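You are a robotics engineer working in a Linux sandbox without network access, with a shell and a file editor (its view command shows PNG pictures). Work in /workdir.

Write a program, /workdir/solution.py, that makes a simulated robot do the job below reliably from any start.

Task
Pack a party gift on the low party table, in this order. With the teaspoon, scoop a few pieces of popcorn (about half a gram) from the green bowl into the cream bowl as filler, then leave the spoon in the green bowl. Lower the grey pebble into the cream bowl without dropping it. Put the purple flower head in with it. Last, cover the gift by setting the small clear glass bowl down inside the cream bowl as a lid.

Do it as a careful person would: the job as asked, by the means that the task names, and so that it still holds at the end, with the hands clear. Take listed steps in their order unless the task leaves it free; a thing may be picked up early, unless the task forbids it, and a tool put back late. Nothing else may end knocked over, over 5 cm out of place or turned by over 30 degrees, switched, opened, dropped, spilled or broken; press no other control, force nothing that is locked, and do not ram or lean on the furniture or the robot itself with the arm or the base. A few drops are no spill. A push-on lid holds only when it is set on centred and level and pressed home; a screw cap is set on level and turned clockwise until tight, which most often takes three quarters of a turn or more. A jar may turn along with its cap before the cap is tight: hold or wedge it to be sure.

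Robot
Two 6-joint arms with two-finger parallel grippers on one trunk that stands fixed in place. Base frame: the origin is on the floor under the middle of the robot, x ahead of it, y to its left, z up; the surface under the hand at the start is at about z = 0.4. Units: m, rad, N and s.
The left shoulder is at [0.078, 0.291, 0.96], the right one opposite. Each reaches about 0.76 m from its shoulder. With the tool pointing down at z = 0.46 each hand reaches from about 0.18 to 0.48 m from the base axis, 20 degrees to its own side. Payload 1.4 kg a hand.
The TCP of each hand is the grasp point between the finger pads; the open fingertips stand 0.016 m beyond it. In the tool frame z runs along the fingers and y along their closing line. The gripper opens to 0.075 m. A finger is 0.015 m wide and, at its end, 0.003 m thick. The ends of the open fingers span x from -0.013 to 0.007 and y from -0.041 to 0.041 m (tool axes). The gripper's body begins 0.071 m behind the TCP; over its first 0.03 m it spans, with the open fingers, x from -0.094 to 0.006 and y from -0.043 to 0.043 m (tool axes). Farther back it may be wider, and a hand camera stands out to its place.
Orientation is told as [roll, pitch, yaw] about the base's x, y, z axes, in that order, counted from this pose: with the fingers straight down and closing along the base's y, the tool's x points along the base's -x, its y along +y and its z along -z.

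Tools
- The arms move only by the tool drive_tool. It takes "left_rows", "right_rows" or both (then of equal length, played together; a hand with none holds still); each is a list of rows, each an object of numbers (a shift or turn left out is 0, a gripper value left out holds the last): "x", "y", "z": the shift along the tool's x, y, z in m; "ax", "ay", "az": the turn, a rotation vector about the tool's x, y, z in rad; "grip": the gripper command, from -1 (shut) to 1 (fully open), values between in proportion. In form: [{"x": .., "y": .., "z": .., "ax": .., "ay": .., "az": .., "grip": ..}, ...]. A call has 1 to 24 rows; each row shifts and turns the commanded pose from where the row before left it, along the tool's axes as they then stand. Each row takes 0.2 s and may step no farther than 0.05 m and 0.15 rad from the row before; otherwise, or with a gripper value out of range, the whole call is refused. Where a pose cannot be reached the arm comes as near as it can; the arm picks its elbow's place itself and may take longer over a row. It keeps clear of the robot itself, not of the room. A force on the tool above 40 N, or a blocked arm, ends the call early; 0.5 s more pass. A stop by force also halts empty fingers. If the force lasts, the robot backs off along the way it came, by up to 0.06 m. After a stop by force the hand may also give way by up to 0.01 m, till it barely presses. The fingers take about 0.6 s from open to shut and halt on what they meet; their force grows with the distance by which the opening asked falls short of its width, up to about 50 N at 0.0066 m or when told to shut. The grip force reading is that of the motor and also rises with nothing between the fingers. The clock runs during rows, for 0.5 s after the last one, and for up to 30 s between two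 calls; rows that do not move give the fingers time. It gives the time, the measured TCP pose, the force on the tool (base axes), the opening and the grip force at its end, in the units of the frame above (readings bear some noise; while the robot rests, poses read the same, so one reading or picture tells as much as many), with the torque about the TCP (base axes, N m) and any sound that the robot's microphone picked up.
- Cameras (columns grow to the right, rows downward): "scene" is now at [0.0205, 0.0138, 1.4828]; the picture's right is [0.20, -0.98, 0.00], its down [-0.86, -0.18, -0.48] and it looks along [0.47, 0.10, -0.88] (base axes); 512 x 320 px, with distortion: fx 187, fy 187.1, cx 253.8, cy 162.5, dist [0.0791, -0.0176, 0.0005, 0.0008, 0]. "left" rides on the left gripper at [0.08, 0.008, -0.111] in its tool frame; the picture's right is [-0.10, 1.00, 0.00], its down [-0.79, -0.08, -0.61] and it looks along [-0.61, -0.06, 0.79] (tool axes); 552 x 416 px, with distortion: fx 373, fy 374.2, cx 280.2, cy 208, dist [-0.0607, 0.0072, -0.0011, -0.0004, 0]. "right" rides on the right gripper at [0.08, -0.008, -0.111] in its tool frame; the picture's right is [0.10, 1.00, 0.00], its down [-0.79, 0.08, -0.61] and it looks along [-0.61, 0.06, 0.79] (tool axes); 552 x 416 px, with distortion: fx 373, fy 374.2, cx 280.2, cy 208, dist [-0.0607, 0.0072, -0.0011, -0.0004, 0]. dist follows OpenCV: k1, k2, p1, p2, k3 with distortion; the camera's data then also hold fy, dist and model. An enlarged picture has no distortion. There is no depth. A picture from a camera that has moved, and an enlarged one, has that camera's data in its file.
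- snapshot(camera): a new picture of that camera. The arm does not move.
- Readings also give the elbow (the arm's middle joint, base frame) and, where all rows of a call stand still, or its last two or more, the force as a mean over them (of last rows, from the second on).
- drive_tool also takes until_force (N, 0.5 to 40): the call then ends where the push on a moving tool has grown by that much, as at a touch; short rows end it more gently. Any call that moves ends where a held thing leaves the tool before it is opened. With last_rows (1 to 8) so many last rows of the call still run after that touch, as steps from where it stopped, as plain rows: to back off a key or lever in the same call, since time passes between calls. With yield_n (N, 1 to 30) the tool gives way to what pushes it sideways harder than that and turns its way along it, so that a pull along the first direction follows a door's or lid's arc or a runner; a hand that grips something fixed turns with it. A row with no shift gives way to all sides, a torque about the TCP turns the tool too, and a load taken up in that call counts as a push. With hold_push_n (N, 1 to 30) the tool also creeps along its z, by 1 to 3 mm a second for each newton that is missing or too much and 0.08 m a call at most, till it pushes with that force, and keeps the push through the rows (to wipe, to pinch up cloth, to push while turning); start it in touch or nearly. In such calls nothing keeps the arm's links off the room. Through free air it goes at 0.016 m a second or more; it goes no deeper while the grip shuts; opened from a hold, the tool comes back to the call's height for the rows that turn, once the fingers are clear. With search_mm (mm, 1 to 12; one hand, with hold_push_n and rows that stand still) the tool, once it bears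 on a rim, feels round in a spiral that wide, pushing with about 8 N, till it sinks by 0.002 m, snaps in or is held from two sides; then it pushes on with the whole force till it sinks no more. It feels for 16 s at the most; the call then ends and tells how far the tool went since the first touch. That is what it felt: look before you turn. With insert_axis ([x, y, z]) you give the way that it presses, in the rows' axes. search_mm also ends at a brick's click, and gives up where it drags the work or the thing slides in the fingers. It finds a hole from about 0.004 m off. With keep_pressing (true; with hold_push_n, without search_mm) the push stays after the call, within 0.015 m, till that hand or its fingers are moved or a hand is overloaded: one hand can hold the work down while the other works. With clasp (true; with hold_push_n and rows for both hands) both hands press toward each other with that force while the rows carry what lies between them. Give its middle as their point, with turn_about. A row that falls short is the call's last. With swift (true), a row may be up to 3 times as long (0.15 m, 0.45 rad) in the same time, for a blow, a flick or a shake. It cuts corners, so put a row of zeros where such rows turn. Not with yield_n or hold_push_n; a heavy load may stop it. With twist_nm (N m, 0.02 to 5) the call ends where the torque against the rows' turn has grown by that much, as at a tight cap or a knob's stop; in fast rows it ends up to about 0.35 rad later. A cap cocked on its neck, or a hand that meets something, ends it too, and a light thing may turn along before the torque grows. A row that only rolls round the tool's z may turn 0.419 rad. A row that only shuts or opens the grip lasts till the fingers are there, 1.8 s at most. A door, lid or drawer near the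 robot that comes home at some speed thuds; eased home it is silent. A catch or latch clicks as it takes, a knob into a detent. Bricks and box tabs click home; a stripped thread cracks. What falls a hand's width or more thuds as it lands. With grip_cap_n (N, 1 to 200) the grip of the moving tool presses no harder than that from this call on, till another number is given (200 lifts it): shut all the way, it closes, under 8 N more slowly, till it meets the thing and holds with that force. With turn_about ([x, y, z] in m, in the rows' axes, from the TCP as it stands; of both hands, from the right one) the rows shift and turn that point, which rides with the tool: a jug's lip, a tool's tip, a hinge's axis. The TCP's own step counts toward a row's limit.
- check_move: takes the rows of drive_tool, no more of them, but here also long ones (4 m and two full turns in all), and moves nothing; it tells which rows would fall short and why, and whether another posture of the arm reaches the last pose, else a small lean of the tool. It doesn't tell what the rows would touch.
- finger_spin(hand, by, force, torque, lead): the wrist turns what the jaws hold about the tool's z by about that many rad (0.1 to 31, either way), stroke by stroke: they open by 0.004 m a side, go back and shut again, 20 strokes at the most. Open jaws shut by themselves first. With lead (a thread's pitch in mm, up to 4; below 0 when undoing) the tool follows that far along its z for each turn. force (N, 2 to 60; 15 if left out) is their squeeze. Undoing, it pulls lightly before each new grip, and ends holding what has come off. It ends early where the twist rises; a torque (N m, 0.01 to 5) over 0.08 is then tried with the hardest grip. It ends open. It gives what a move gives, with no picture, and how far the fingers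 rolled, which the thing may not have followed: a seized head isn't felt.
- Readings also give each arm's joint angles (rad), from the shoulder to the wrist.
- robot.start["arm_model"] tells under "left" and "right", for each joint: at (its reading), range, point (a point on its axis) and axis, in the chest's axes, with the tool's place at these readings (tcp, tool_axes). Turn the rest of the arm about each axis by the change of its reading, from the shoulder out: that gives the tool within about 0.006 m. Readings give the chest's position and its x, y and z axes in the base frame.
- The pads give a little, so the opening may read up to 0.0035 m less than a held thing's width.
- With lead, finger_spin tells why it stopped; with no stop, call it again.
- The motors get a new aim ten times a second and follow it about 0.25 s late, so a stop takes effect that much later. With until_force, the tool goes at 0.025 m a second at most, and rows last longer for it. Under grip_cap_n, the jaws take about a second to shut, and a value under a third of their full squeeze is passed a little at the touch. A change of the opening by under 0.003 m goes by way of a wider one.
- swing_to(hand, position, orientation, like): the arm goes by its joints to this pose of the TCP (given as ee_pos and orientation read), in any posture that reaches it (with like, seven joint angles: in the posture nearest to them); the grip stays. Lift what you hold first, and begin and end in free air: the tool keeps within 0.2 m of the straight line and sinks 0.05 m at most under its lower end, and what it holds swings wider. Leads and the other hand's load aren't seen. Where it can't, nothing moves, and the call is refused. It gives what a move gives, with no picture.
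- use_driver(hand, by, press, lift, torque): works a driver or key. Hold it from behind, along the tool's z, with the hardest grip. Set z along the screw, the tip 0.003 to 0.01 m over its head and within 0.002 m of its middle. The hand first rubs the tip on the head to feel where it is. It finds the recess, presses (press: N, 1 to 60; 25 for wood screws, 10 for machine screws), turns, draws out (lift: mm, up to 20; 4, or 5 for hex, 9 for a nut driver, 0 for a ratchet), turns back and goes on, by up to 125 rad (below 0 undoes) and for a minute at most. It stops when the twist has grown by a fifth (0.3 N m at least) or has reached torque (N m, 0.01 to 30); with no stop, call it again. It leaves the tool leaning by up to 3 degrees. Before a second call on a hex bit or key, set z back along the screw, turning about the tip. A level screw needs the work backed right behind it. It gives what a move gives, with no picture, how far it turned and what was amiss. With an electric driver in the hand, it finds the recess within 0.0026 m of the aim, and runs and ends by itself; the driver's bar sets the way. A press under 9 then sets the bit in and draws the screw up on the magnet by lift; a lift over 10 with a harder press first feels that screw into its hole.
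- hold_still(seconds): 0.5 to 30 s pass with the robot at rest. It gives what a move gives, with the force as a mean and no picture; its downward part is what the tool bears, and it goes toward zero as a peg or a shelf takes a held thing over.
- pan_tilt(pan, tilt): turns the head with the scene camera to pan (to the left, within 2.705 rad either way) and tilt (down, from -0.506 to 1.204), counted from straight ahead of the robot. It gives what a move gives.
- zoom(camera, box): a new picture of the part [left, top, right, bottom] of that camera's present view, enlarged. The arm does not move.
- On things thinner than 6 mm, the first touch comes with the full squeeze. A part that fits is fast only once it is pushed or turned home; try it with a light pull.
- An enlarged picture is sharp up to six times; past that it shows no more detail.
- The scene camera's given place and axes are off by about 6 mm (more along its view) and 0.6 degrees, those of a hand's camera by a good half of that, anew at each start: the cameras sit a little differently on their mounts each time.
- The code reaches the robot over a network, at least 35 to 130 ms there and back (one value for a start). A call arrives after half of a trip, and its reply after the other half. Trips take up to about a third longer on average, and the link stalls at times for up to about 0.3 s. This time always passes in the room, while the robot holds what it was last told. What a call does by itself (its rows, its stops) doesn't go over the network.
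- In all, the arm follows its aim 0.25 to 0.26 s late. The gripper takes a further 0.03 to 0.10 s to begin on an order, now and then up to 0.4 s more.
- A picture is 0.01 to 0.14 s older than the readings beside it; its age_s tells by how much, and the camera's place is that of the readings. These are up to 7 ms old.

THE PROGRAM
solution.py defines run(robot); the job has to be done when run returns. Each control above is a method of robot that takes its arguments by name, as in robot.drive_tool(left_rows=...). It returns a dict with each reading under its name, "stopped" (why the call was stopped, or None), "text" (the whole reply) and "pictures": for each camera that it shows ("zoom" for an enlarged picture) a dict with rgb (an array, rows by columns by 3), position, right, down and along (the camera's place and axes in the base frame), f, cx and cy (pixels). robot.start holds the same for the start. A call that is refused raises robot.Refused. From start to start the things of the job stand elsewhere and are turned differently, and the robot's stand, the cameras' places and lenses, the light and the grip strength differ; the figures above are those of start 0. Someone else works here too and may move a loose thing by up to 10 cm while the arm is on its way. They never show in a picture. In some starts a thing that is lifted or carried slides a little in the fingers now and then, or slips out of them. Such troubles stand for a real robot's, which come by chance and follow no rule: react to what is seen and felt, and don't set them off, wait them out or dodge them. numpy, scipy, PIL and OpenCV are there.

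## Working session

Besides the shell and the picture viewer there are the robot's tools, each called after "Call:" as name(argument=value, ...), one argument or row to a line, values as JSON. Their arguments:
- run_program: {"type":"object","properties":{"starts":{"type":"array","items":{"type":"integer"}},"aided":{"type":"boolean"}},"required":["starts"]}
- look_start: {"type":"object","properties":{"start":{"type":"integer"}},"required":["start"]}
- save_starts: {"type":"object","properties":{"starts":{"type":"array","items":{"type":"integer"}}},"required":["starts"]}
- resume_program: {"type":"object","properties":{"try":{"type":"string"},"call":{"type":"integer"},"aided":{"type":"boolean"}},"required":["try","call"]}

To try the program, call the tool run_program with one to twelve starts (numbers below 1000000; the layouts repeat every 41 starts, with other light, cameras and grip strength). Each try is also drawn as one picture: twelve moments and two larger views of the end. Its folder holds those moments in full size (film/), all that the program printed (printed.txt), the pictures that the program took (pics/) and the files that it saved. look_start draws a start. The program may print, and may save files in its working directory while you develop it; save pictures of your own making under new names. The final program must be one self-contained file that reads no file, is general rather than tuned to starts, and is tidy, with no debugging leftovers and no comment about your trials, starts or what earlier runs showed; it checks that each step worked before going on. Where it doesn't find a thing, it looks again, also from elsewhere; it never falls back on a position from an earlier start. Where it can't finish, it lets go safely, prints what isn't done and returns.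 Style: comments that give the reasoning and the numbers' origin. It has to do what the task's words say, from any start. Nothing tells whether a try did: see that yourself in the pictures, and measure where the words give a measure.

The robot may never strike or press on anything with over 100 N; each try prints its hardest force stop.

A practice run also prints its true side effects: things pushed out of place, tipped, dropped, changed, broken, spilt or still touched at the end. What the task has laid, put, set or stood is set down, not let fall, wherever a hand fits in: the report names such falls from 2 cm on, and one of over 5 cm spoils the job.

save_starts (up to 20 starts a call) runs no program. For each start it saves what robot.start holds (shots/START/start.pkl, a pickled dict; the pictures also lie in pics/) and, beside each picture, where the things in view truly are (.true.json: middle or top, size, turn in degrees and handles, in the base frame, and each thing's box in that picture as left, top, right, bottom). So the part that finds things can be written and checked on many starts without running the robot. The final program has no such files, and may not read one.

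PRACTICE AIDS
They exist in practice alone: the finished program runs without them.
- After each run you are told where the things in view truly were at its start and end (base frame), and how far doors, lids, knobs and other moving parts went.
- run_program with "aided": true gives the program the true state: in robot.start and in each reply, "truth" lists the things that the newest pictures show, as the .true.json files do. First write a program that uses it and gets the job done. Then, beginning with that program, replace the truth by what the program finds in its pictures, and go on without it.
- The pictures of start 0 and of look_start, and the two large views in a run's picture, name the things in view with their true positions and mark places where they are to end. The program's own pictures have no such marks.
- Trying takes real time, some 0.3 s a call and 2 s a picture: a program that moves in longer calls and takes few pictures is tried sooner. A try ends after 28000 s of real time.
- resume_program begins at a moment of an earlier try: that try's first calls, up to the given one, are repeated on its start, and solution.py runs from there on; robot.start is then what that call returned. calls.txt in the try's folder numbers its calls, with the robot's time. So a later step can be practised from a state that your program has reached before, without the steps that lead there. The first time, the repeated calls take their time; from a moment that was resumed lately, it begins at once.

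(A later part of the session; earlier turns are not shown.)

```bash
cd /workdir; cat src/80_gift.py src/90_run.py
```

```text
# --------------------------------------------------------------------------- the gift

CREAM = VESSELS["cream bowl"]
PEBBLE_ASIDE = 10 * MM  # from the bowl's middle: the flower then has room beside it


def is_in_cream(hand, name, within):
    """Look from close by whether a thing lies in the cream bowl, that near its middle."""
    inspect(hand, name)
    return apart(hand.world.place(name), hand.world.place("cream bowl")) < within


def has_flower(hand):
    """Look with the head for purple in the cream bowl: on its edge the flower still shows 5 cm2."""
    park(hand)
    view = view_of_cream(hand.world)
    spots = box(range(-55, 56, 2), range(-55, 56, 2), [30])
    spots = spots[apart(spots, [0, 0]) < 55 * MM] + hand.world.place("cream bowl")
    purple = view.sample(LOOKS["flower"].likeness(view), view.pixels(spots))
    return np.nansum(purple) * (2 * MM) ** 2 > 250 * MM**2


def over_cream(hand, plan):
    """Carry the load over the cream bowl, and look. plan gives the tool's pose for setting it in.

    The fingers stop over the bowl's middle: the glass's cut foot then hides none of the rim.
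    """
    for _ in range(3):
        pose = plan()
        lift = CLEAR - apply(pose, np.r_[hand.load(), fingertips(np.eye(4), WIDEST)])[:, Z].min()
        above = shift(*(hand.world.place("cream bowl") - place_of(pose))[:2], lift) @ pose
        hand.travel(hand.within_reach(above), step=20 * MM, swing=6 * DEG)
        if has_stayed(hand, "cream bowl"):
            return plan()
    search(hand.world, "cream bowl")
    raise Trouble("the cream bowl is not where it was")


def take_pebble(hand):
    """Across its width, with the fingers' ends 6 mm under its waist."""
    inspect(hand, "pebble")
    yaw, lean, tilt = grid(np.array([-15, 0, 15, 165, 180, 195]) * DEG,
                           np.arange(-30, 46, 7.5) * DEG, np.arange(-30, 31, 10) * DEG)
    waist, opening = PEBBLE_SIZE * [0, 0, 0.5], PEBBLE_SIZE[Y] + 17 * MM
    grasps = pinch(turn(Z, yaw) @ turn(X, tilt) @ aimed(0.0, lean), PEBBLE_SIZE[Y], waist,
                   5 * MM - abs(np.sin(tilt)) * PEBBLE_SIZE[Y] / 2)
    # A grasp is the better, the more ways there are to lay the pebble in the cream bowl with it.
    ends = shift(*hand.world.place("cream bowl")) @ turn(Z, np.arange(0, 360, 15) * DEG)
    ways = np.sum(hand.reserve(ends @ grasps[:, None]) > 0.01, axis=1)
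    cost = abs(np.sin(yaw)) + 2 * abs(tilt) + 0.5 * abs(lean - 25 * DEG) + 3 / (ways + 0.5)
    grasp = best_grasp(hand, "pebble", grasps, cost, opening, least_room=-3 * MM)
    if grasp is None:
        raise Trouble("the pebble is out of reach")
    touch_down(hand, "pebble", grasp, opening)
    take(hand, "pebble", grasp, 20, 30 * MM, 48 * MM)


def pebble_place(hand, pieces):
    """The tool's pose for setting the pebble on the bowl's floor, clear of the popcorn.

    pieces are counted from the bowl's foot.
    """
    yaw, aside, ahead = grid(np.arange(0, 360, 10) * DEG, PEBBLE_ASIDE * np.array([-1, -0.6, 0.6, 1]),
                             MM * np.array([-6, 0, 6]))
    poses = turn(Z, yaw) @ shift(ahead, aside, BOWL_FLOOR)
    local = apply(np.linalg.inv(poses), pieces)[..., :2]
    under_pebble = 1 - np.linalg.norm(local / (PEBBLE_SIZE + PIECE_SIZE)[:2] * 2, axis=-1)
    flower = np.c_[0 * aside, -np.sign(aside) * (PEBBLE_SIZE[Y] / 2 + PETAL_TIPS[0])]
    under_flower = 1 - apart(local, flower[:, None]) / (PETAL_TIPS[0] + PIECE_SIZE[X] / 2)
    cost = ((4 * np.maximum(under_pebble, 0) + 0.5 * np.maximum(under_flower, 0)).sum(1)
            - 60 * abs(aside) + 20 * abs(ahead))
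    tools = shift(*hand.world.place("cream bowl")) @ poses @ np.linalg.inv(hand.held())
    return best_way(hand, raised(tools, 0, HOVER), cost, hand.opening + 6 * MM,
                    least_room=-3 * MM)[0]


def lower_pebble(world):
    hand = world.hands["left"]
    park(world.hands["right"])
    park(hand)
    pieces = popcorn_in_cream(world) - world.place("cream bowl")
    if not hand.holds:
        take_pebble(hand)
    hand.rise(HOVER, step=10 * MM)
    sink_to(hand, over_cream(hand, lambda: pebble_place(hand, pieces)), above=6 * MM)
    if not hand.feel_down(20 * MM):
        raise Trouble("the pebble did not come to rest")
    let_go(hand, 10 * MM)
    if not is_in_cream(hand, "pebble", within=55 * MM):
        raise Trouble("the pebble is not in the cream bowl")


def take_glass(hand):
    """By its wall, one finger inside and one outside: at 126 mm it is too wide for the hand."""
    inspect(hand, "glass bowl")
    aside, spin = grid(np.arange(-90, 91, 10) * DEG, np.array([-90, 90]) * DEG)
    way = outward(hand, hand.world.place("glass bowl")) + aside
    # The fingers follow the wall's slope, and end 15 mm under the rim.
    grasps = (turn(Z, way) @ shift(-54 * MM, 0, 25 * MM) @ aimed(0.0, 28 * DEG, spin)
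              @ shift(z=-16 * MM))
    grasp = best_grasp(hand, "glass bowl", grasps, 0.3 * abs(aside) + 0.01 * spin, 28 * MM,
                       ignore=["glass bowl"])
    if grasp is None:
        raise Trouble("the glass bowl is out of reach")
    come_down(hand, "glass bowl", grasp, 28 * MM)
    take(hand, "glass bowl", grasp, 200, 1.5 * MM, 8 * MM)


def off_lane(hand, flowers, things):
    """How far each of the things is from the lane that the hand needs to each of the flowers.

    Far out the hand lies flat, and takes up 20 cm from the flower toward the shoulder.
    A bowl 12 cm off that line is well out of its way.
    """
    lanes = apply(shift(*flowers.T) @ turn(Z, outward(hand, flowers)),
                  np.outer(np.linspace(-0.2, 0, 21), [1, 0, 0]))
    return np.minimum(apart(lanes[:, :, None], things).min(1), 0.12)


def spots_for_glass(hand):
    """The places near the glass that have bare paper for its foot, and room for its rim."""
    world, glass = hand.world, hand.world.place("glass bowl")
    park(hand)
    view = world.view("scene", glass, 0.45)
    spots = glass + np.transpose(grid(np.arange(-8, 4), np.arange(-15, 16), [0])) * 10 * MM
    foot = spots[:, None] + np.r_[ring(20 * MM, 0, 8), ring(40 * MM, 0, 24)]
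    bare = view.sample(cv2.medianBlur(view.bare(), 5), view.pixels(foot)) > 0.5
    bare |= (apart(foot, glass) < 80 * MM) | (apart(foot, world.place("flower")) < 35 * MM)
    room = world.room(spots[:, None] + SKINS["glass bowl"], ["glass bowl"])
    return spots[bare.all(1) & ((room > 8 * MM) | (apart(spots, glass) < 5 * MM))]


def rake_flower(hand, goal):
    """Draw the flower to goal with the foot of the held glass, which reaches 5 cm past the fingers.

    The foot is tipped over the flower's far edge, so that it hooks and need not rely on friction.
    """
    flower = hand.world.place("flower")
    aside, pitch, yaw = grid(np.arange(-30, 31, 10) * DEG, np.arange(0, 21, 2.5) * DEG,
                             np.arange(0, 360, 10) * DEG)
    glass = (turn(Z, bearing(flower - goal) + aside) @ shift(PETAL_TIPS[0] + 8 * MM, 0, 3 * MM)
             @ turn(Y, pitch) @ shift(-GLASS_WALL[0, 0]) @ turn(Z, yaw))
    ends = shift(*np.transpose([flower, goal, flower + [0, 0, HOVER]]))
    way = best_way(hand, ends @ (glass @ np.linalg.inv(hand.held()))[:, None],
                   0.5 * abs(aside) - 3 * pitch, hand.opening, hand.load())
    hand.travel(way[2], step=20 * MM, swing=6 * DEG)
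    sink_to(hand, way[0], above=14 * MM)
    hand.feel_down(26 * MM)
    hand.move(shift(*goal - flower) @ hand.aimed_pose(), step=5 * MM, touching=True)
    hand.rise(HOVER, step=8 * MM)
    hand.world.settle("flower", shift(*goal))


def make_way(hand):
    """Bring the flower within reach, and the glass out of the hand's way to it."""
    world = hand.world
    spots = spots_for_glass(hand)
    take_glass(hand)
    for _ in range(3):
        flower = world.place("flower")
        if apart(flower, hand.chain.base) < 0.5:  # the arm can grasp it up to 0.505 m
            break
        way = outward(hand, flower) + np.arange(-8, 9) * DEG
        goals = np.c_[hand.chain.base[:2] + 0.48 * np.c_[np.cos(way), np.sin(way)], TABLE + 0 * way]
        merit = (off_lane(hand, goals, spots).max(1) + np.minimum(world.inland(goals), 0.05)
                 + off_lane(hand, goals, world.place("cream bowl"))[:, 0] - 0.2 * apart(goals, flower))
        rake_flower(hand, goals[merit.argmax()])
        hand.travel(shift(-0.12) @ hand.pose(), step=20 * MM, swing=6 * DEG)
        if not world.see(world.view("scene", flower, 0.35), "flower"):
            break
    merit = off_lane(hand, world.place("flower")[None], spots)[0] - 0.1 * apart(spots, spots.mean(0))
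    poses = shift(*spots[merit.argmax()]) @ turn(Z, np.arange(0, 360, 5) * DEG)
    tools = poses @ np.linalg.inv(hand.held())
    change = np.linalg.norm(hand.posture(tools) - hand.joints, axis=-1)
    set_down(hand, best_way(hand, raised(tools, 0, -5 * MM), change, 28 * MM)[0] @ hand.held())


def take_flower(hand):
    """Across its middle, with 4 N: it is soft, and weighs next to nothing."""
    world, opening = hand.world, FLOWER_SIZE[Y] + 20 * MM
    for _ in range(3):
        inspect(hand, "flower")
        aside, lean = grid(np.arange(-90, 91, 15) * DEG, np.arange(10, 46, 5) * DEG)
        way = outward(hand, world.place("flower")) + aside
        # It is the low, rear corner of a leaning finger that has to meet the flower's middle.
        grasps = turn(Z, way) @ shift(7 * MM * np.tan(lean)) @ pinch(
            aimed(0.0, lean), opening, FLOWER_SIZE * [0, 0, 0.5])
        grasp = best_grasp(hand, "flower", grasps, 0.3 * abs(aside) + 0.3 * abs(lean - 25 * DEG),
                           opening, least_room=4 * MM)
        if grasp is not None:
            touch_down(hand, "flower", grasp, opening)
            hand.rise(2 * MM)  # the paper would hold back fingers that shut so gently
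            return take(hand, "flower", grasp, 4, 30 * MM, 54 * MM)
        make_way(hand)
    raise Trouble("the flower is out of reach")


def filling(world, points, pieces):
    """The height of what lies under points in the cream bowl, or within 2 mm of that."""
    bowl = world.place("cream bowl")
    height = bowl[Z] + CREAM.inside(apart(points, bowl) + 2 * MM)
    domes = [(world.where("pebble"), PEBBLE_SIZE)]
    domes += [(shift(*bowl + [*piece[:2], CREAM.inside(apart(piece, [0, 0]))]), PIECE_SIZE)
              for piece in pieces]
    for pose, size in domes:
        local = apply(np.linalg.inv(pose), points)[..., :2] / (size[:2] / 2 + 2 * MM)
        dome = 1 - np.sum(local**2, -1)
        top = pose[Z, 3] + size[Z] / 2 * (1 + np.sqrt(np.maximum(dome, 0)))
        height = np.where(dome > 0, np.maximum(height, top), height)
    return height


def flower_place(hand, pieces):
    """The tool's pose for leaving the flower as low as it will go: on the slope beside the pebble."""
    world, opening = hand.world, hand.opening + 8 * MM
    side, radius, tilt, yaw = grid(np.arange(0, 360, 15) * DEG, MM * np.array([30, 34]),
                                   np.array([0, 12, 24, 36]) * DEG, np.arange(0, 360, 20) * DEG)
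    poses = (shift(*world.place("cream bowl")) @ turn(Z, side) @ shift(radius) @ turn(Y, -tilt)
             @ turn(Z, yaw - side))
    tools = poses @ np.linalg.inv(hand.held())
    points = np.concatenate([apply(poses, SKINS["flower"]), fingertips(tools, opening)], 1)
    lift = (filling(world, points, pieces) - points[..., Z]).max(-1) + 1 * MM
    # What counts most is what lies under its middle, for there it sinks when it is let go.
    under = filling(world, points[:, :16], pieces).mean(-1) - poses[:, Z, 3]
    return best_way(hand, raised(shift(z=lift) @ tools, 0, HOVER), 150 * under + 50 * lift, opening,
                    least_room=0)[0]


def put_flower(world):
    hand = world.hands["left"]
    if has_flower(hand):
        return
    pieces = popcorn_in_cream(world) - world.place("cream bowl")
    if not hand.holds:
        take_flower(hand)
    sink_to(hand, over_cream(hand, lambda: flower_place(hand, pieces)), above=0)
    let_go(hand, 10 * MM)
    if not has_flower(hand):
        raise Trouble("the flower is not in the cream bowl")


def lid_place(hand):
    """The tool's pose for setting the glass on the pebble, in the middle of the cream bowl."""
    world = hand.world
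    foot = world.ground("glass bowl", world.place("cream bowl"))
    tools = turn(Z, np.arange(0, 360, 10) * DEG) @ np.linalg.inv(hand.held())
    # There are 7 mm between the two bowls all round; the outer finger gets 3 mm more.
    tools = shift(*(foot - place_of(tools) * [1, 1, 0] * 3 / 60).T) @ tools
    change = np.linalg.norm(hand.posture(tools) - hand.joints, axis=-1)
    return best_way(hand, raised(tools, 0, HOVER), 0.2 * change, 0, least_room=-5 * MM)[0]


def set_lid(world):
    hand = world.hands["left"]
    if not hand.holds:
        take_glass(hand)
    sink_to(hand, over_cream(hand, lambda: lid_place(hand)), above=10 * MM)
    if not hand.feel_down(24 * MM):
        raise Trouble("the glass bowl did not come to rest")
    let_go(hand, 9 * MM)
    if not is_in_cream(hand, "glass bowl", within=20 * MM):
        raise Trouble("the glass bowl is not inside the cream bowl")
    park(hand)


# --------------------------------------------------------------------------- the job


def find_things(world):
    for hand in world.hands.values():
        park(hand)
    world.turn_head(0.0, 1.15)  # straight ahead and down: the table's near half is in view
    world.find_table(world.view("scene", [0.5, 0, TABLE], 0.7))
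    search(world, *THINGS)
    for side, bowl in (("left", "cream bowl"), ("right", "green bowl")):
        calibrate(world.hands[side], bowl)
        if side == "left":
            park(world.hands[side])


def recover(world):
    """After a mishap: lift the hands clear, and note what has slipped out of the fingers."""
    world.call("hold_still", seconds=1.5)
    for hand in world.hands.values():
        with suppress(Trouble):
            if hand.holds:
                hand.grip(0, hand.squeeze)
            if hand.has_lost():
                world.settle(hand.holds, world.where(hand.holds))
            if hand.pose()[Z, 3] < CLEAR:
                hand.rise(HOVER)


def give_up(world):
    """Put back what is still held, and take the hands away."""
    for hand in world.hands.values():
        for _ in range(3):
            try:
                if hand.holds:
                    set_down(hand, hand.source)
                park(hand)
                break
            except (Trouble, world.robot.Refused):
                recover(world)


STEPS = [(find_things, "find the things"),
         (scoop_popcorn, "scoop the popcorn into the cream bowl"),
         (leave_spoon, "leave the spoon in the green bowl"),
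         (lower_pebble, "lower the pebble into the cream bowl"),
         (put_flower, "put the flower in with it"),
         (set_lid, "cover the gift with the glass bowl")]


ATTEMPTS = 6


def succeeds(world, step):
    for _ in range(ATTEMPTS):
        try:
            step(world)
            return True
        except (Trouble, world.robot.Refused) as trouble:
            print(f"{step.__name__}: {trouble}")
            recover(world)
    return False


def run(robot):
    world = World(robot)
    for done, (step, _) in enumerate(STEPS):
        if not succeeds(world, step):
            give_up(world)
            print("Not done:", "; ".join(words for _, words in STEPS[done:]))
            return
    print("The gift is packed.")
```

```bash
cd /workdir; cat src/10_geometry.py src/15_shapes.py src/20_belief.py
```

```text
from contextlib import suppress

import cv2
import numpy as np
from scipy.ndimage import map_coordinates
from scipy.spatial import ConvexHull
from scipy.spatial.transform import Rotation

MM = 0.001
DEG = np.pi / 180
TABLE = 0.400  # height of the table top; the fingertips feel for it where it matters


class Trouble(Exception):
    """A step cannot be done or did not work."""


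# --------------------------------------------------------------------------- poses
# A pose is a 4 x 4 matrix. The helpers take arrays of numbers and then give
# arrays of poses, so that a planner can weigh thousands of them at once.

X, Y, Z = 0, 1, 2
DOWN = np.diag([-1.0, 1.0, -1.0, 1.0])  # the tool's axes at roll = pitch = yaw = 0


def shift(x=0.0, y=0.0, z=0.0):
    x, y, z = np.broadcast_arrays(x, y, z)
    pose = np.tile(np.eye(4), x.shape + (1, 1))
    pose[..., :3, 3] = np.stack([x, y, z], -1)
    return pose


def turn(axis, angle):
    pose = np.tile(np.eye(4), np.shape(angle) + (1, 1))
    i, j = (axis + 1) % 3, (axis + 2) % 3
    pose[..., i, i] = pose[..., j, j] = np.cos(angle)
    pose[..., j, i] = np.sin(angle)
    pose[..., i, j] = -np.sin(angle)
    return pose


def aimed(azimuth, lean, spin=0.0):
    """The tool's axes with the fingers leaning from straight down toward azimuth, then rolled.

    Without spin the fingers close on a level line, and the camera trails behind.
    """
    return turn(Z, azimuth) @ turn(Y, -np.asarray(lean)) @ turn(Z, spin) @ DOWN


def nudge(six):
    """The pose made of a shift (first three numbers) and a rotation vector (last three)."""
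    pose = np.eye(4)
    pose[:3, :3] = cv2.Rodrigues(np.array(six[3:], float))[0]
    pose[:3, 3] = six[:3]
    return pose


def six_of(pose):
    return np.r_[pose[:3, 3], Rotation.from_matrix(pose[:3, :3]).as_rotvec()]


def apply(pose, points):
    return points @ np.swapaxes(pose[..., :3, :3], -1, -2) + pose[..., None, :3, 3]


def place_of(pose):
    return pose[..., :3, 3]


def bearing(vector):
    return np.arctan2(vector[..., 1], vector[..., 0])


def wrap(angle):
    return (angle + np.pi) % (2 * np.pi) - np.pi


def apart(a, b):
    """Distance as seen from above."""
    return np.linalg.norm(np.asarray(a)[..., :2] - np.asarray(b)[..., :2], axis=-1)


def grid(*axes):
    """Every combination of the values given, as one flat array for each of them."""
    return [a.ravel() for a in np.meshgrid(*axes, indexing="ij")]


def between(a, b, step, swing):
    """Poses on the straight way from a to b, at most step and swing apart, without a."""
    whole = six_of(np.linalg.inv(a) @ b)
    count = max(np.linalg.norm(whole[:3]) / step, np.linalg.norm(whole[3:]) / swing, 1)
    count = int(np.ceil(count - 1e-6))
    return np.array([a @ nudge(whole * k / count) for k in range(1, count + 1)])


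def ring(radius, height, count=48):
    angle = np.linspace(0, 2 * np.pi, count, endpoint=False)
    return np.c_[radius * np.cos(angle), radius * np.sin(angle), np.full(count, height)]


# --------------------------------------------------------------------------- kinematics

JOINTS = [0, 1, 3, 4, 5, 6]  # the readings hold seven angles, of which the third is idle


class Chain:
    """An arm: a turn about z, three about y, and a wrist that turns about x and z.

    The arm model is brought to the posture in which the upper arm is level and
    the fingers point down. There all axes lie along the base's, which gives the
    inverse in closed form.
    """

    SQUARE = np.array([0, 90, 90, 0, 90, 0]) * DEG

    def __init__(self, start, side):
        model = start["arm_model"][side]
        chest = np.eye(4)
        chest[:3, :3], chest[:3, 3] = np.transpose(start["chest axes"]), start["chest position"]
        self.low, self.high = np.array(model["range"])[JOINTS].T
        moved, points, axes = chest, [], []
        for joint, square in zip(JOINTS, self.SQUARE):
            point, axis = np.array(model["point"][joint]), np.array(model["axis"][joint])
            points.append(apply(moved, point[None])[0])
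            axes.append(moved[:3, :3] @ axis)
            spin = nudge(np.r_[0, 0, 0, axis * (square - model["at"][joint])])
            moved = moved @ shift(*point) @ spin @ shift(*-point)
        self.sign = np.round(axes).sum(1)
        self.base, self.shoulder, self.elbow, self.wrist = points[:4]
        self.cross = np.array([points[5][X], self.base[Y], points[4][Z]])  # last two axes meet
        self.tool = shift(*apply(moved, np.array([model["tcp"]]))[0] - self.cross) @ DOWN

    def links(self, joints):
        """Poses at the shoulder, the elbow, the wrist and the tool."""
        a = np.moveaxis((joints - self.SQUARE) * self.sign, -1, 0)
        shoulder = shift(*self.base) @ turn(Z, a[0]) @ shift(*self.shoulder - self.base)
        elbow = shoulder @ turn(Y, a[1]) @ shift(*self.elbow - self.shoulder)
        wrist = elbow @ turn(Y, a[2]) @ shift(*self.wrist - self.elbow)
        cross = wrist @ turn(Y, a[3]) @ shift(*self.cross - self.wrist)
        return shoulder, elbow, wrist, cross @ turn(X, a[4]) @ turn(Z, a[5]) @ self.tool

    def forward(self, joints):
        return self.links(joints)[-1]

    def inverse(self, pose):
        """Joint angles with the elbow up; not a number where the arm is too short."""
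        cross = pose @ np.linalg.inv(self.tool)
        azimuth = bearing(place_of(cross) - self.base)
        flat = shift(*self.base) @ turn(Z, -azimuth) @ shift(*-self.base) @ cross
        pitch = np.arctan2(flat[..., X, Z], flat[..., Z, Z])
        swing = np.arcsin(np.clip(-flat[..., Y, Z], -1, 1))
        roll = np.arctan2(flat[..., Y, X], flat[..., Y, Y])

        def plane(v):  # in the arm's plane, a turn about y adds to this number's angle
            return v[..., X] - 1j * v[..., Z]

        upper, fore = plane(self.elbow - self.shoulder), plane(self.wrist - self.elbow)
        span = plane(place_of(flat) - self.shoulder)
        span = span - plane(self.cross - self.wrist) * np.exp(1j * pitch)
        cosine = (abs(span) ** 2 - abs(upper) ** 2 - abs(fore) ** 2) / (2 * abs(upper * fore))
        bend = np.arccos(np.where(abs(cosine) < 1, cosine, np.nan)) - np.angle(fore / upper)
        lift = np.arctan2(span.imag, span.real) - np.angle(upper + fore * np.exp(1j * bend))
        angles = np.stack([azimuth, lift, bend, pitch - lift - bend, swing, roll], -1)
        return self.SQUARE + angles * self.sign


# --------------------------------------------------------------------------- shapes
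# Measured in close-up pictures. A thing's frame has its origin under its middle,
# on what it stands on; x runs along it.

# Outer radius against height, from the foot to the rim. The walls are 3-4 mm thick.
BOWL_WALL = MM * np.array([(28, 1), (46.4, 10), (54.6, 20), (59, 30), (64.6, 40), (69.2, 50),
                           (72.2, 57), (70, 59.5)])
BOWL_LIP = MM * np.array([(72.2, 57), (71.6, 58.7), (70, 59.5)])
GLASS_WALL = MM * np.array([(28, 0), (43, 9), (53, 21), (59, 32), (62, 39)])
BOWL_FLOOR, BOWL_RIM = 4.5 * MM, 61 * MM
GLASS_FLOOR, GLASS_RIM = 4.5 * MM, 40 * MM

# Stations along the spoon from its tip to the handle's end: x, half width, height.
SPOON_LINE = MM * np.array([
    (70, 0.5, 7.5), (68, 4.5, 7.6), (64, 8.3, 7.9), (57, 11.8, 8.4), (47, 13.9, 9),
    (37, 12.8, 9.8), (30, 9, 10.8), (26, 4.8, 11.6), (23, 2.4, 12.2), (17, 2.1, 13),
    (0, 2.6, 10.8), (-20, 3.3, 6.5), (-43, 4.1, 2.6), (-58, 4.2, 1.3), (-66, 4, 1.8),
    (-70, 1.5, 2.3)])
SPOON_CUP = np.array([47, 0, 2]) * MM  # the deepest place of its bowl
PEBBLE_SIZE = np.array([63, 41, 23]) * MM
# The dots painted on the pebble: the yellow one, then the large teal ones anticlockwise.
DAISY = MM * np.array([(0, 0, 21.8), (-2.5, -8.5, 20.9), (7.1, -5.6, 20.3), (6.5, 5.6, 20.8),
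                       (-2.7, 8.3, 21.2)])
FLOWER_SIZE = np.array([48, 48, 12]) * MM
PETAL_TIPS = np.array([23.5, 7]) * MM  # their mean radius and height
PIECE_SIZE = np.full(3, 14 * MM)  # of popcorn


def ellipsoid(size):
    levels = np.linspace(-80, 80, 9) * DEG
    return np.concatenate([ring(np.cos(a), 1 + np.sin(a), 32) for a in levels]) * size / 2


def box(xs, ys, zs):
    return np.transpose(grid(xs, ys, zs)) * MM


def hand_parts(side, opening):
    """Corners of the hand's convex parts in the tool frame: two fingers, rack, motor, camera.

    The sizes are the stated ones, widened to what the pictures show of the fingers' roots.
    """
    tip, root = box([-7, 6], [0, 3], [16]), box([-94, 7], [0, 30], [-66])
    finger = np.stack([tip, root], 1).reshape(8, 3) + [0, opening / 2, 0]
    sideways = 8 if side == "left" else -8
    return [finger, finger * [1, -1, 1],
            box([-94, 7], [-45, 45], [-66, -90]),
            box([-78, -10], [-32, 32], [-90, -200]),
            box([73, 104], [sideways - 13, sideways + 13], [-106, -138])]


FINGERTIP = np.array([4.7, 2.1, 15]) * MM  # what the camera sees as a tip, from the finger's face


def skin(corners, spacing):
    """Points over the surface of a six-sided part, given its corners in grid order."""
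    corners = corners.reshape(2, 2, 2, 3)
    counts = [int(np.linalg.norm(np.diff(corners, axis=k), axis=-1).max() / spacing) + 2
              for k in range(3)]
    shares = np.transpose(grid(*[np.linspace(0, 1, count) for count in counts]))
    shares = shares[np.any(shares % 1 == 0, axis=1)]
    u, v, w = (np.c_[1 - share, share] for share in shares.T)
    return np.einsum("ni,nj,nk,ijkc->nc", u, v, w, corners)


def hand_skin(side, opening):
    """Points all over the hand, closest on the fingers and the camera, which come near things."""
    spacings = MM * np.array([7, 7, 12, 20, 7])
    return np.concatenate([skin(*part) for part in zip(hand_parts(side, opening), spacings)])


def spoon_skin():
    """Points along the spoon's edges and its underside, which lies 2-8 mm below them."""
    xs = np.arange(-70, 71, 3) * MM
    widths, heights = (np.interp(xs, SPOON_LINE[::-1, X], SPOON_LINE[::-1, k]) for k in (Y, Z))
    keel = heights - np.interp(xs, MM * np.array([23, 35, 47, 60, 70]), MM * np.array([2, 8, 9, 6, 1]))
    return np.r_[np.c_[xs, widths, heights], np.c_[xs, -widths, heights], np.c_[xs, 0 * xs, keel]]


SKINS = {"spoon": spoon_skin(), "pebble": ellipsoid(PEBBLE_SIZE),
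         "flower": np.concatenate([ring(r * PETAL_TIPS[0], 0, 16) for r in (0.3, 0.7, 1)]),
         "glass bowl": np.concatenate([ring(*level) for level in GLASS_WALL])}


class Vessel:
    """Distances to a round bowl, looked up in a table of its cross-section (1 mm cells)."""

    def __init__(self, wall, floor):
        outer = np.r_[[[0, 0]], wall]
        self.inner = np.c_[wall[:, 0] - 4 * MM, np.maximum(wall[:, 1] + 1 * MM, floor)]
        solid = np.zeros((200, 200), np.uint8)
        cv2.fillPoly(solid, [np.int32(np.r_[outer, self.inner[::-1], [[0, floor]]] / MM + 0.5)], 1)
        self.table = MM * (cv2.distanceTransform(1 - solid, cv2.DIST_L2, 5)
                           - cv2.distanceTransform(solid, cv2.DIST_L2, 5))

    def distance(self, points, foot):
        cells = [np.clip(length / MM + 0.5, 0, 199).astype(int)
                 for length in (points[..., Z] - foot[Z], apart(points, foot))]
        return self.table[cells[0], cells[1]]

    def inside(self, radius):
        """The height of the inner surface at that distance from the middle."""
        return np.interp(radius, *self.inner[:-1].T)


VESSELS = {"green bowl": Vessel(BOWL_WALL, BOWL_FLOOR), "cream bowl": Vessel(BOWL_WALL, BOWL_FLOOR),
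           "glass bowl": Vessel(GLASS_WALL, GLASS_FLOOR)}


# --------------------------------------------------------------------------- belief

ARMS = ("left", "right")
THINGS = ("green bowl", "cream bowl", "glass bowl", "pebble", "flower", "spoon")

# Standard deviations of a thing's shift and turn along its own axes.
ON_TABLE = np.array([30 * MM, 30 * MM, 0.4 * MM, 0.2 * DEG, 0.2 * DEG, 20 * DEG])
IN_BOWL = np.array([30 * MM, 30 * MM, 1.5 * MM, 4 * DEG, 4 * DEG, 20 * DEG])
ANYHOW = np.array([30 * MM, 30 * MM, 15 * MM, 20 * DEG, 20 * DEG, 20 * DEG])


def jacobian(function, at, which):
    value = function(at)
    steps = np.eye(len(at))[which] * 1e-5
    return value, np.transpose([function(at + step) - value for step in steps]) / 1e-5


class Belief:
    """A Kalman filter over all that the readings and the first guesses get wrong.

    Every entry has six numbers. An arm has its joints' zero errors, and a part
    that changes with the posture ("give"). A camera has the error of its mount,
    a thing the offset from the pose at which it was first put down here.
    """

    def __init__(self, chains):
        spreads = {"scene camera": [6 * MM, 6 * MM, 10 * MM] + [0.6 * DEG] * 3}
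        for side in ARMS:
            spreads[side] = [1.2 * DEG] * 3 + [2 * DEG] * 3  # adds up to the stated 2-6 degrees
            spreads[side + " give"] = [0.25 * DEG] * 6
            spreads[side + " camera"] = [3.5 * MM, 3.5 * MM, 6 * MM] + [0.35 * DEG] * 3
        spreads.update({name: ON_TABLE for name in THINGS})
        self.slot = {name: np.arange(6) + 6 * k for k, name in enumerate(spreads)}
        self.spreads = {name: np.array(spread) for name, spread in spreads.items()}
        self.mean = np.zeros(6 * len(spreads))
        self.cov = np.diag(np.concatenate(list(spreads.values())) ** 2)
        self.chains = chains
        self.anchor = {}  # a thing's pose, in the base frame or in its holder's tool frame
        self.holder = {}

    def entry(self, name, state=None):
        return (self.mean if state is None else state)[self.slot[name]]

    def joint_error(self, side, state=None):
        return self.entry(side, state) + self.entry(side + " give", state)

    def tool(self, side, joints, state=None):
        return self.chains[side].forward(joints[side] + self.joint_error(side, state))

    def thing(self, name, joints, state=None):
        pose = self.anchor[name] @ nudge(self.entry(name, state))
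        return self.tool(self.holder[name], joints, state) @ pose if self.holder[name] else pose

    def put(self, name, pose, spread, holder=None):
        """Start afresh with a thing: it is at about this pose."""
        slot = self.slot[name]
        self.anchor[name], self.holder[name] = pose, holder
        self.mean[slot] = self.cov[slot] = self.cov[:, slot] = 0
        self.cov[slot, slot] = np.square(spread)

    def travel(self, side, distance):
        """The joints have turned this far (rad); a radian makes the give all but new."""
        slot, kept = self.slot[side + " give"], np.exp(-distance)
        self.mean[slot] *= kept
        self.cov[slot] *= kept
        self.cov[:, slot] *= kept
        self.cov[slot, slot] += (1 - kept**2) * self.spreads[side + " give"] ** 2

    def update(self, misfit, names, limit=np.inf):
        """Take in a measurement, unless it is too unlikely (chi-square over limit).

        misfit gives, for a state, the measurement's errors in standard deviations;
        names are the entries that it depends on.
        """
        which = np.concatenate([self.slot[name] for name in dict.fromkeys(names)])
        prior, state = self.cov[np.ix_(which, which)], self.mean
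        for _ in range(3):
            errors, slope = jacobian(misfit, state, which)
            weight = slope.T @ slope
            soften = np.linalg.inv(np.eye(len(which)) + weight @ prior)
            pull = soften @ slope.T @ (slope @ (state - self.mean)[which] - errors)
            state = self.mean + self.cov[:, which] @ pull
        if pull @ prior @ pull + np.sum(misfit(state) ** 2) > limit:
            return False
        self.mean = state
        self.cov = self.cov - self.cov[:, which] @ soften @ weight @ self.cov[which]
        self.cov = (self.cov + self.cov.T) / 2
        return True
```

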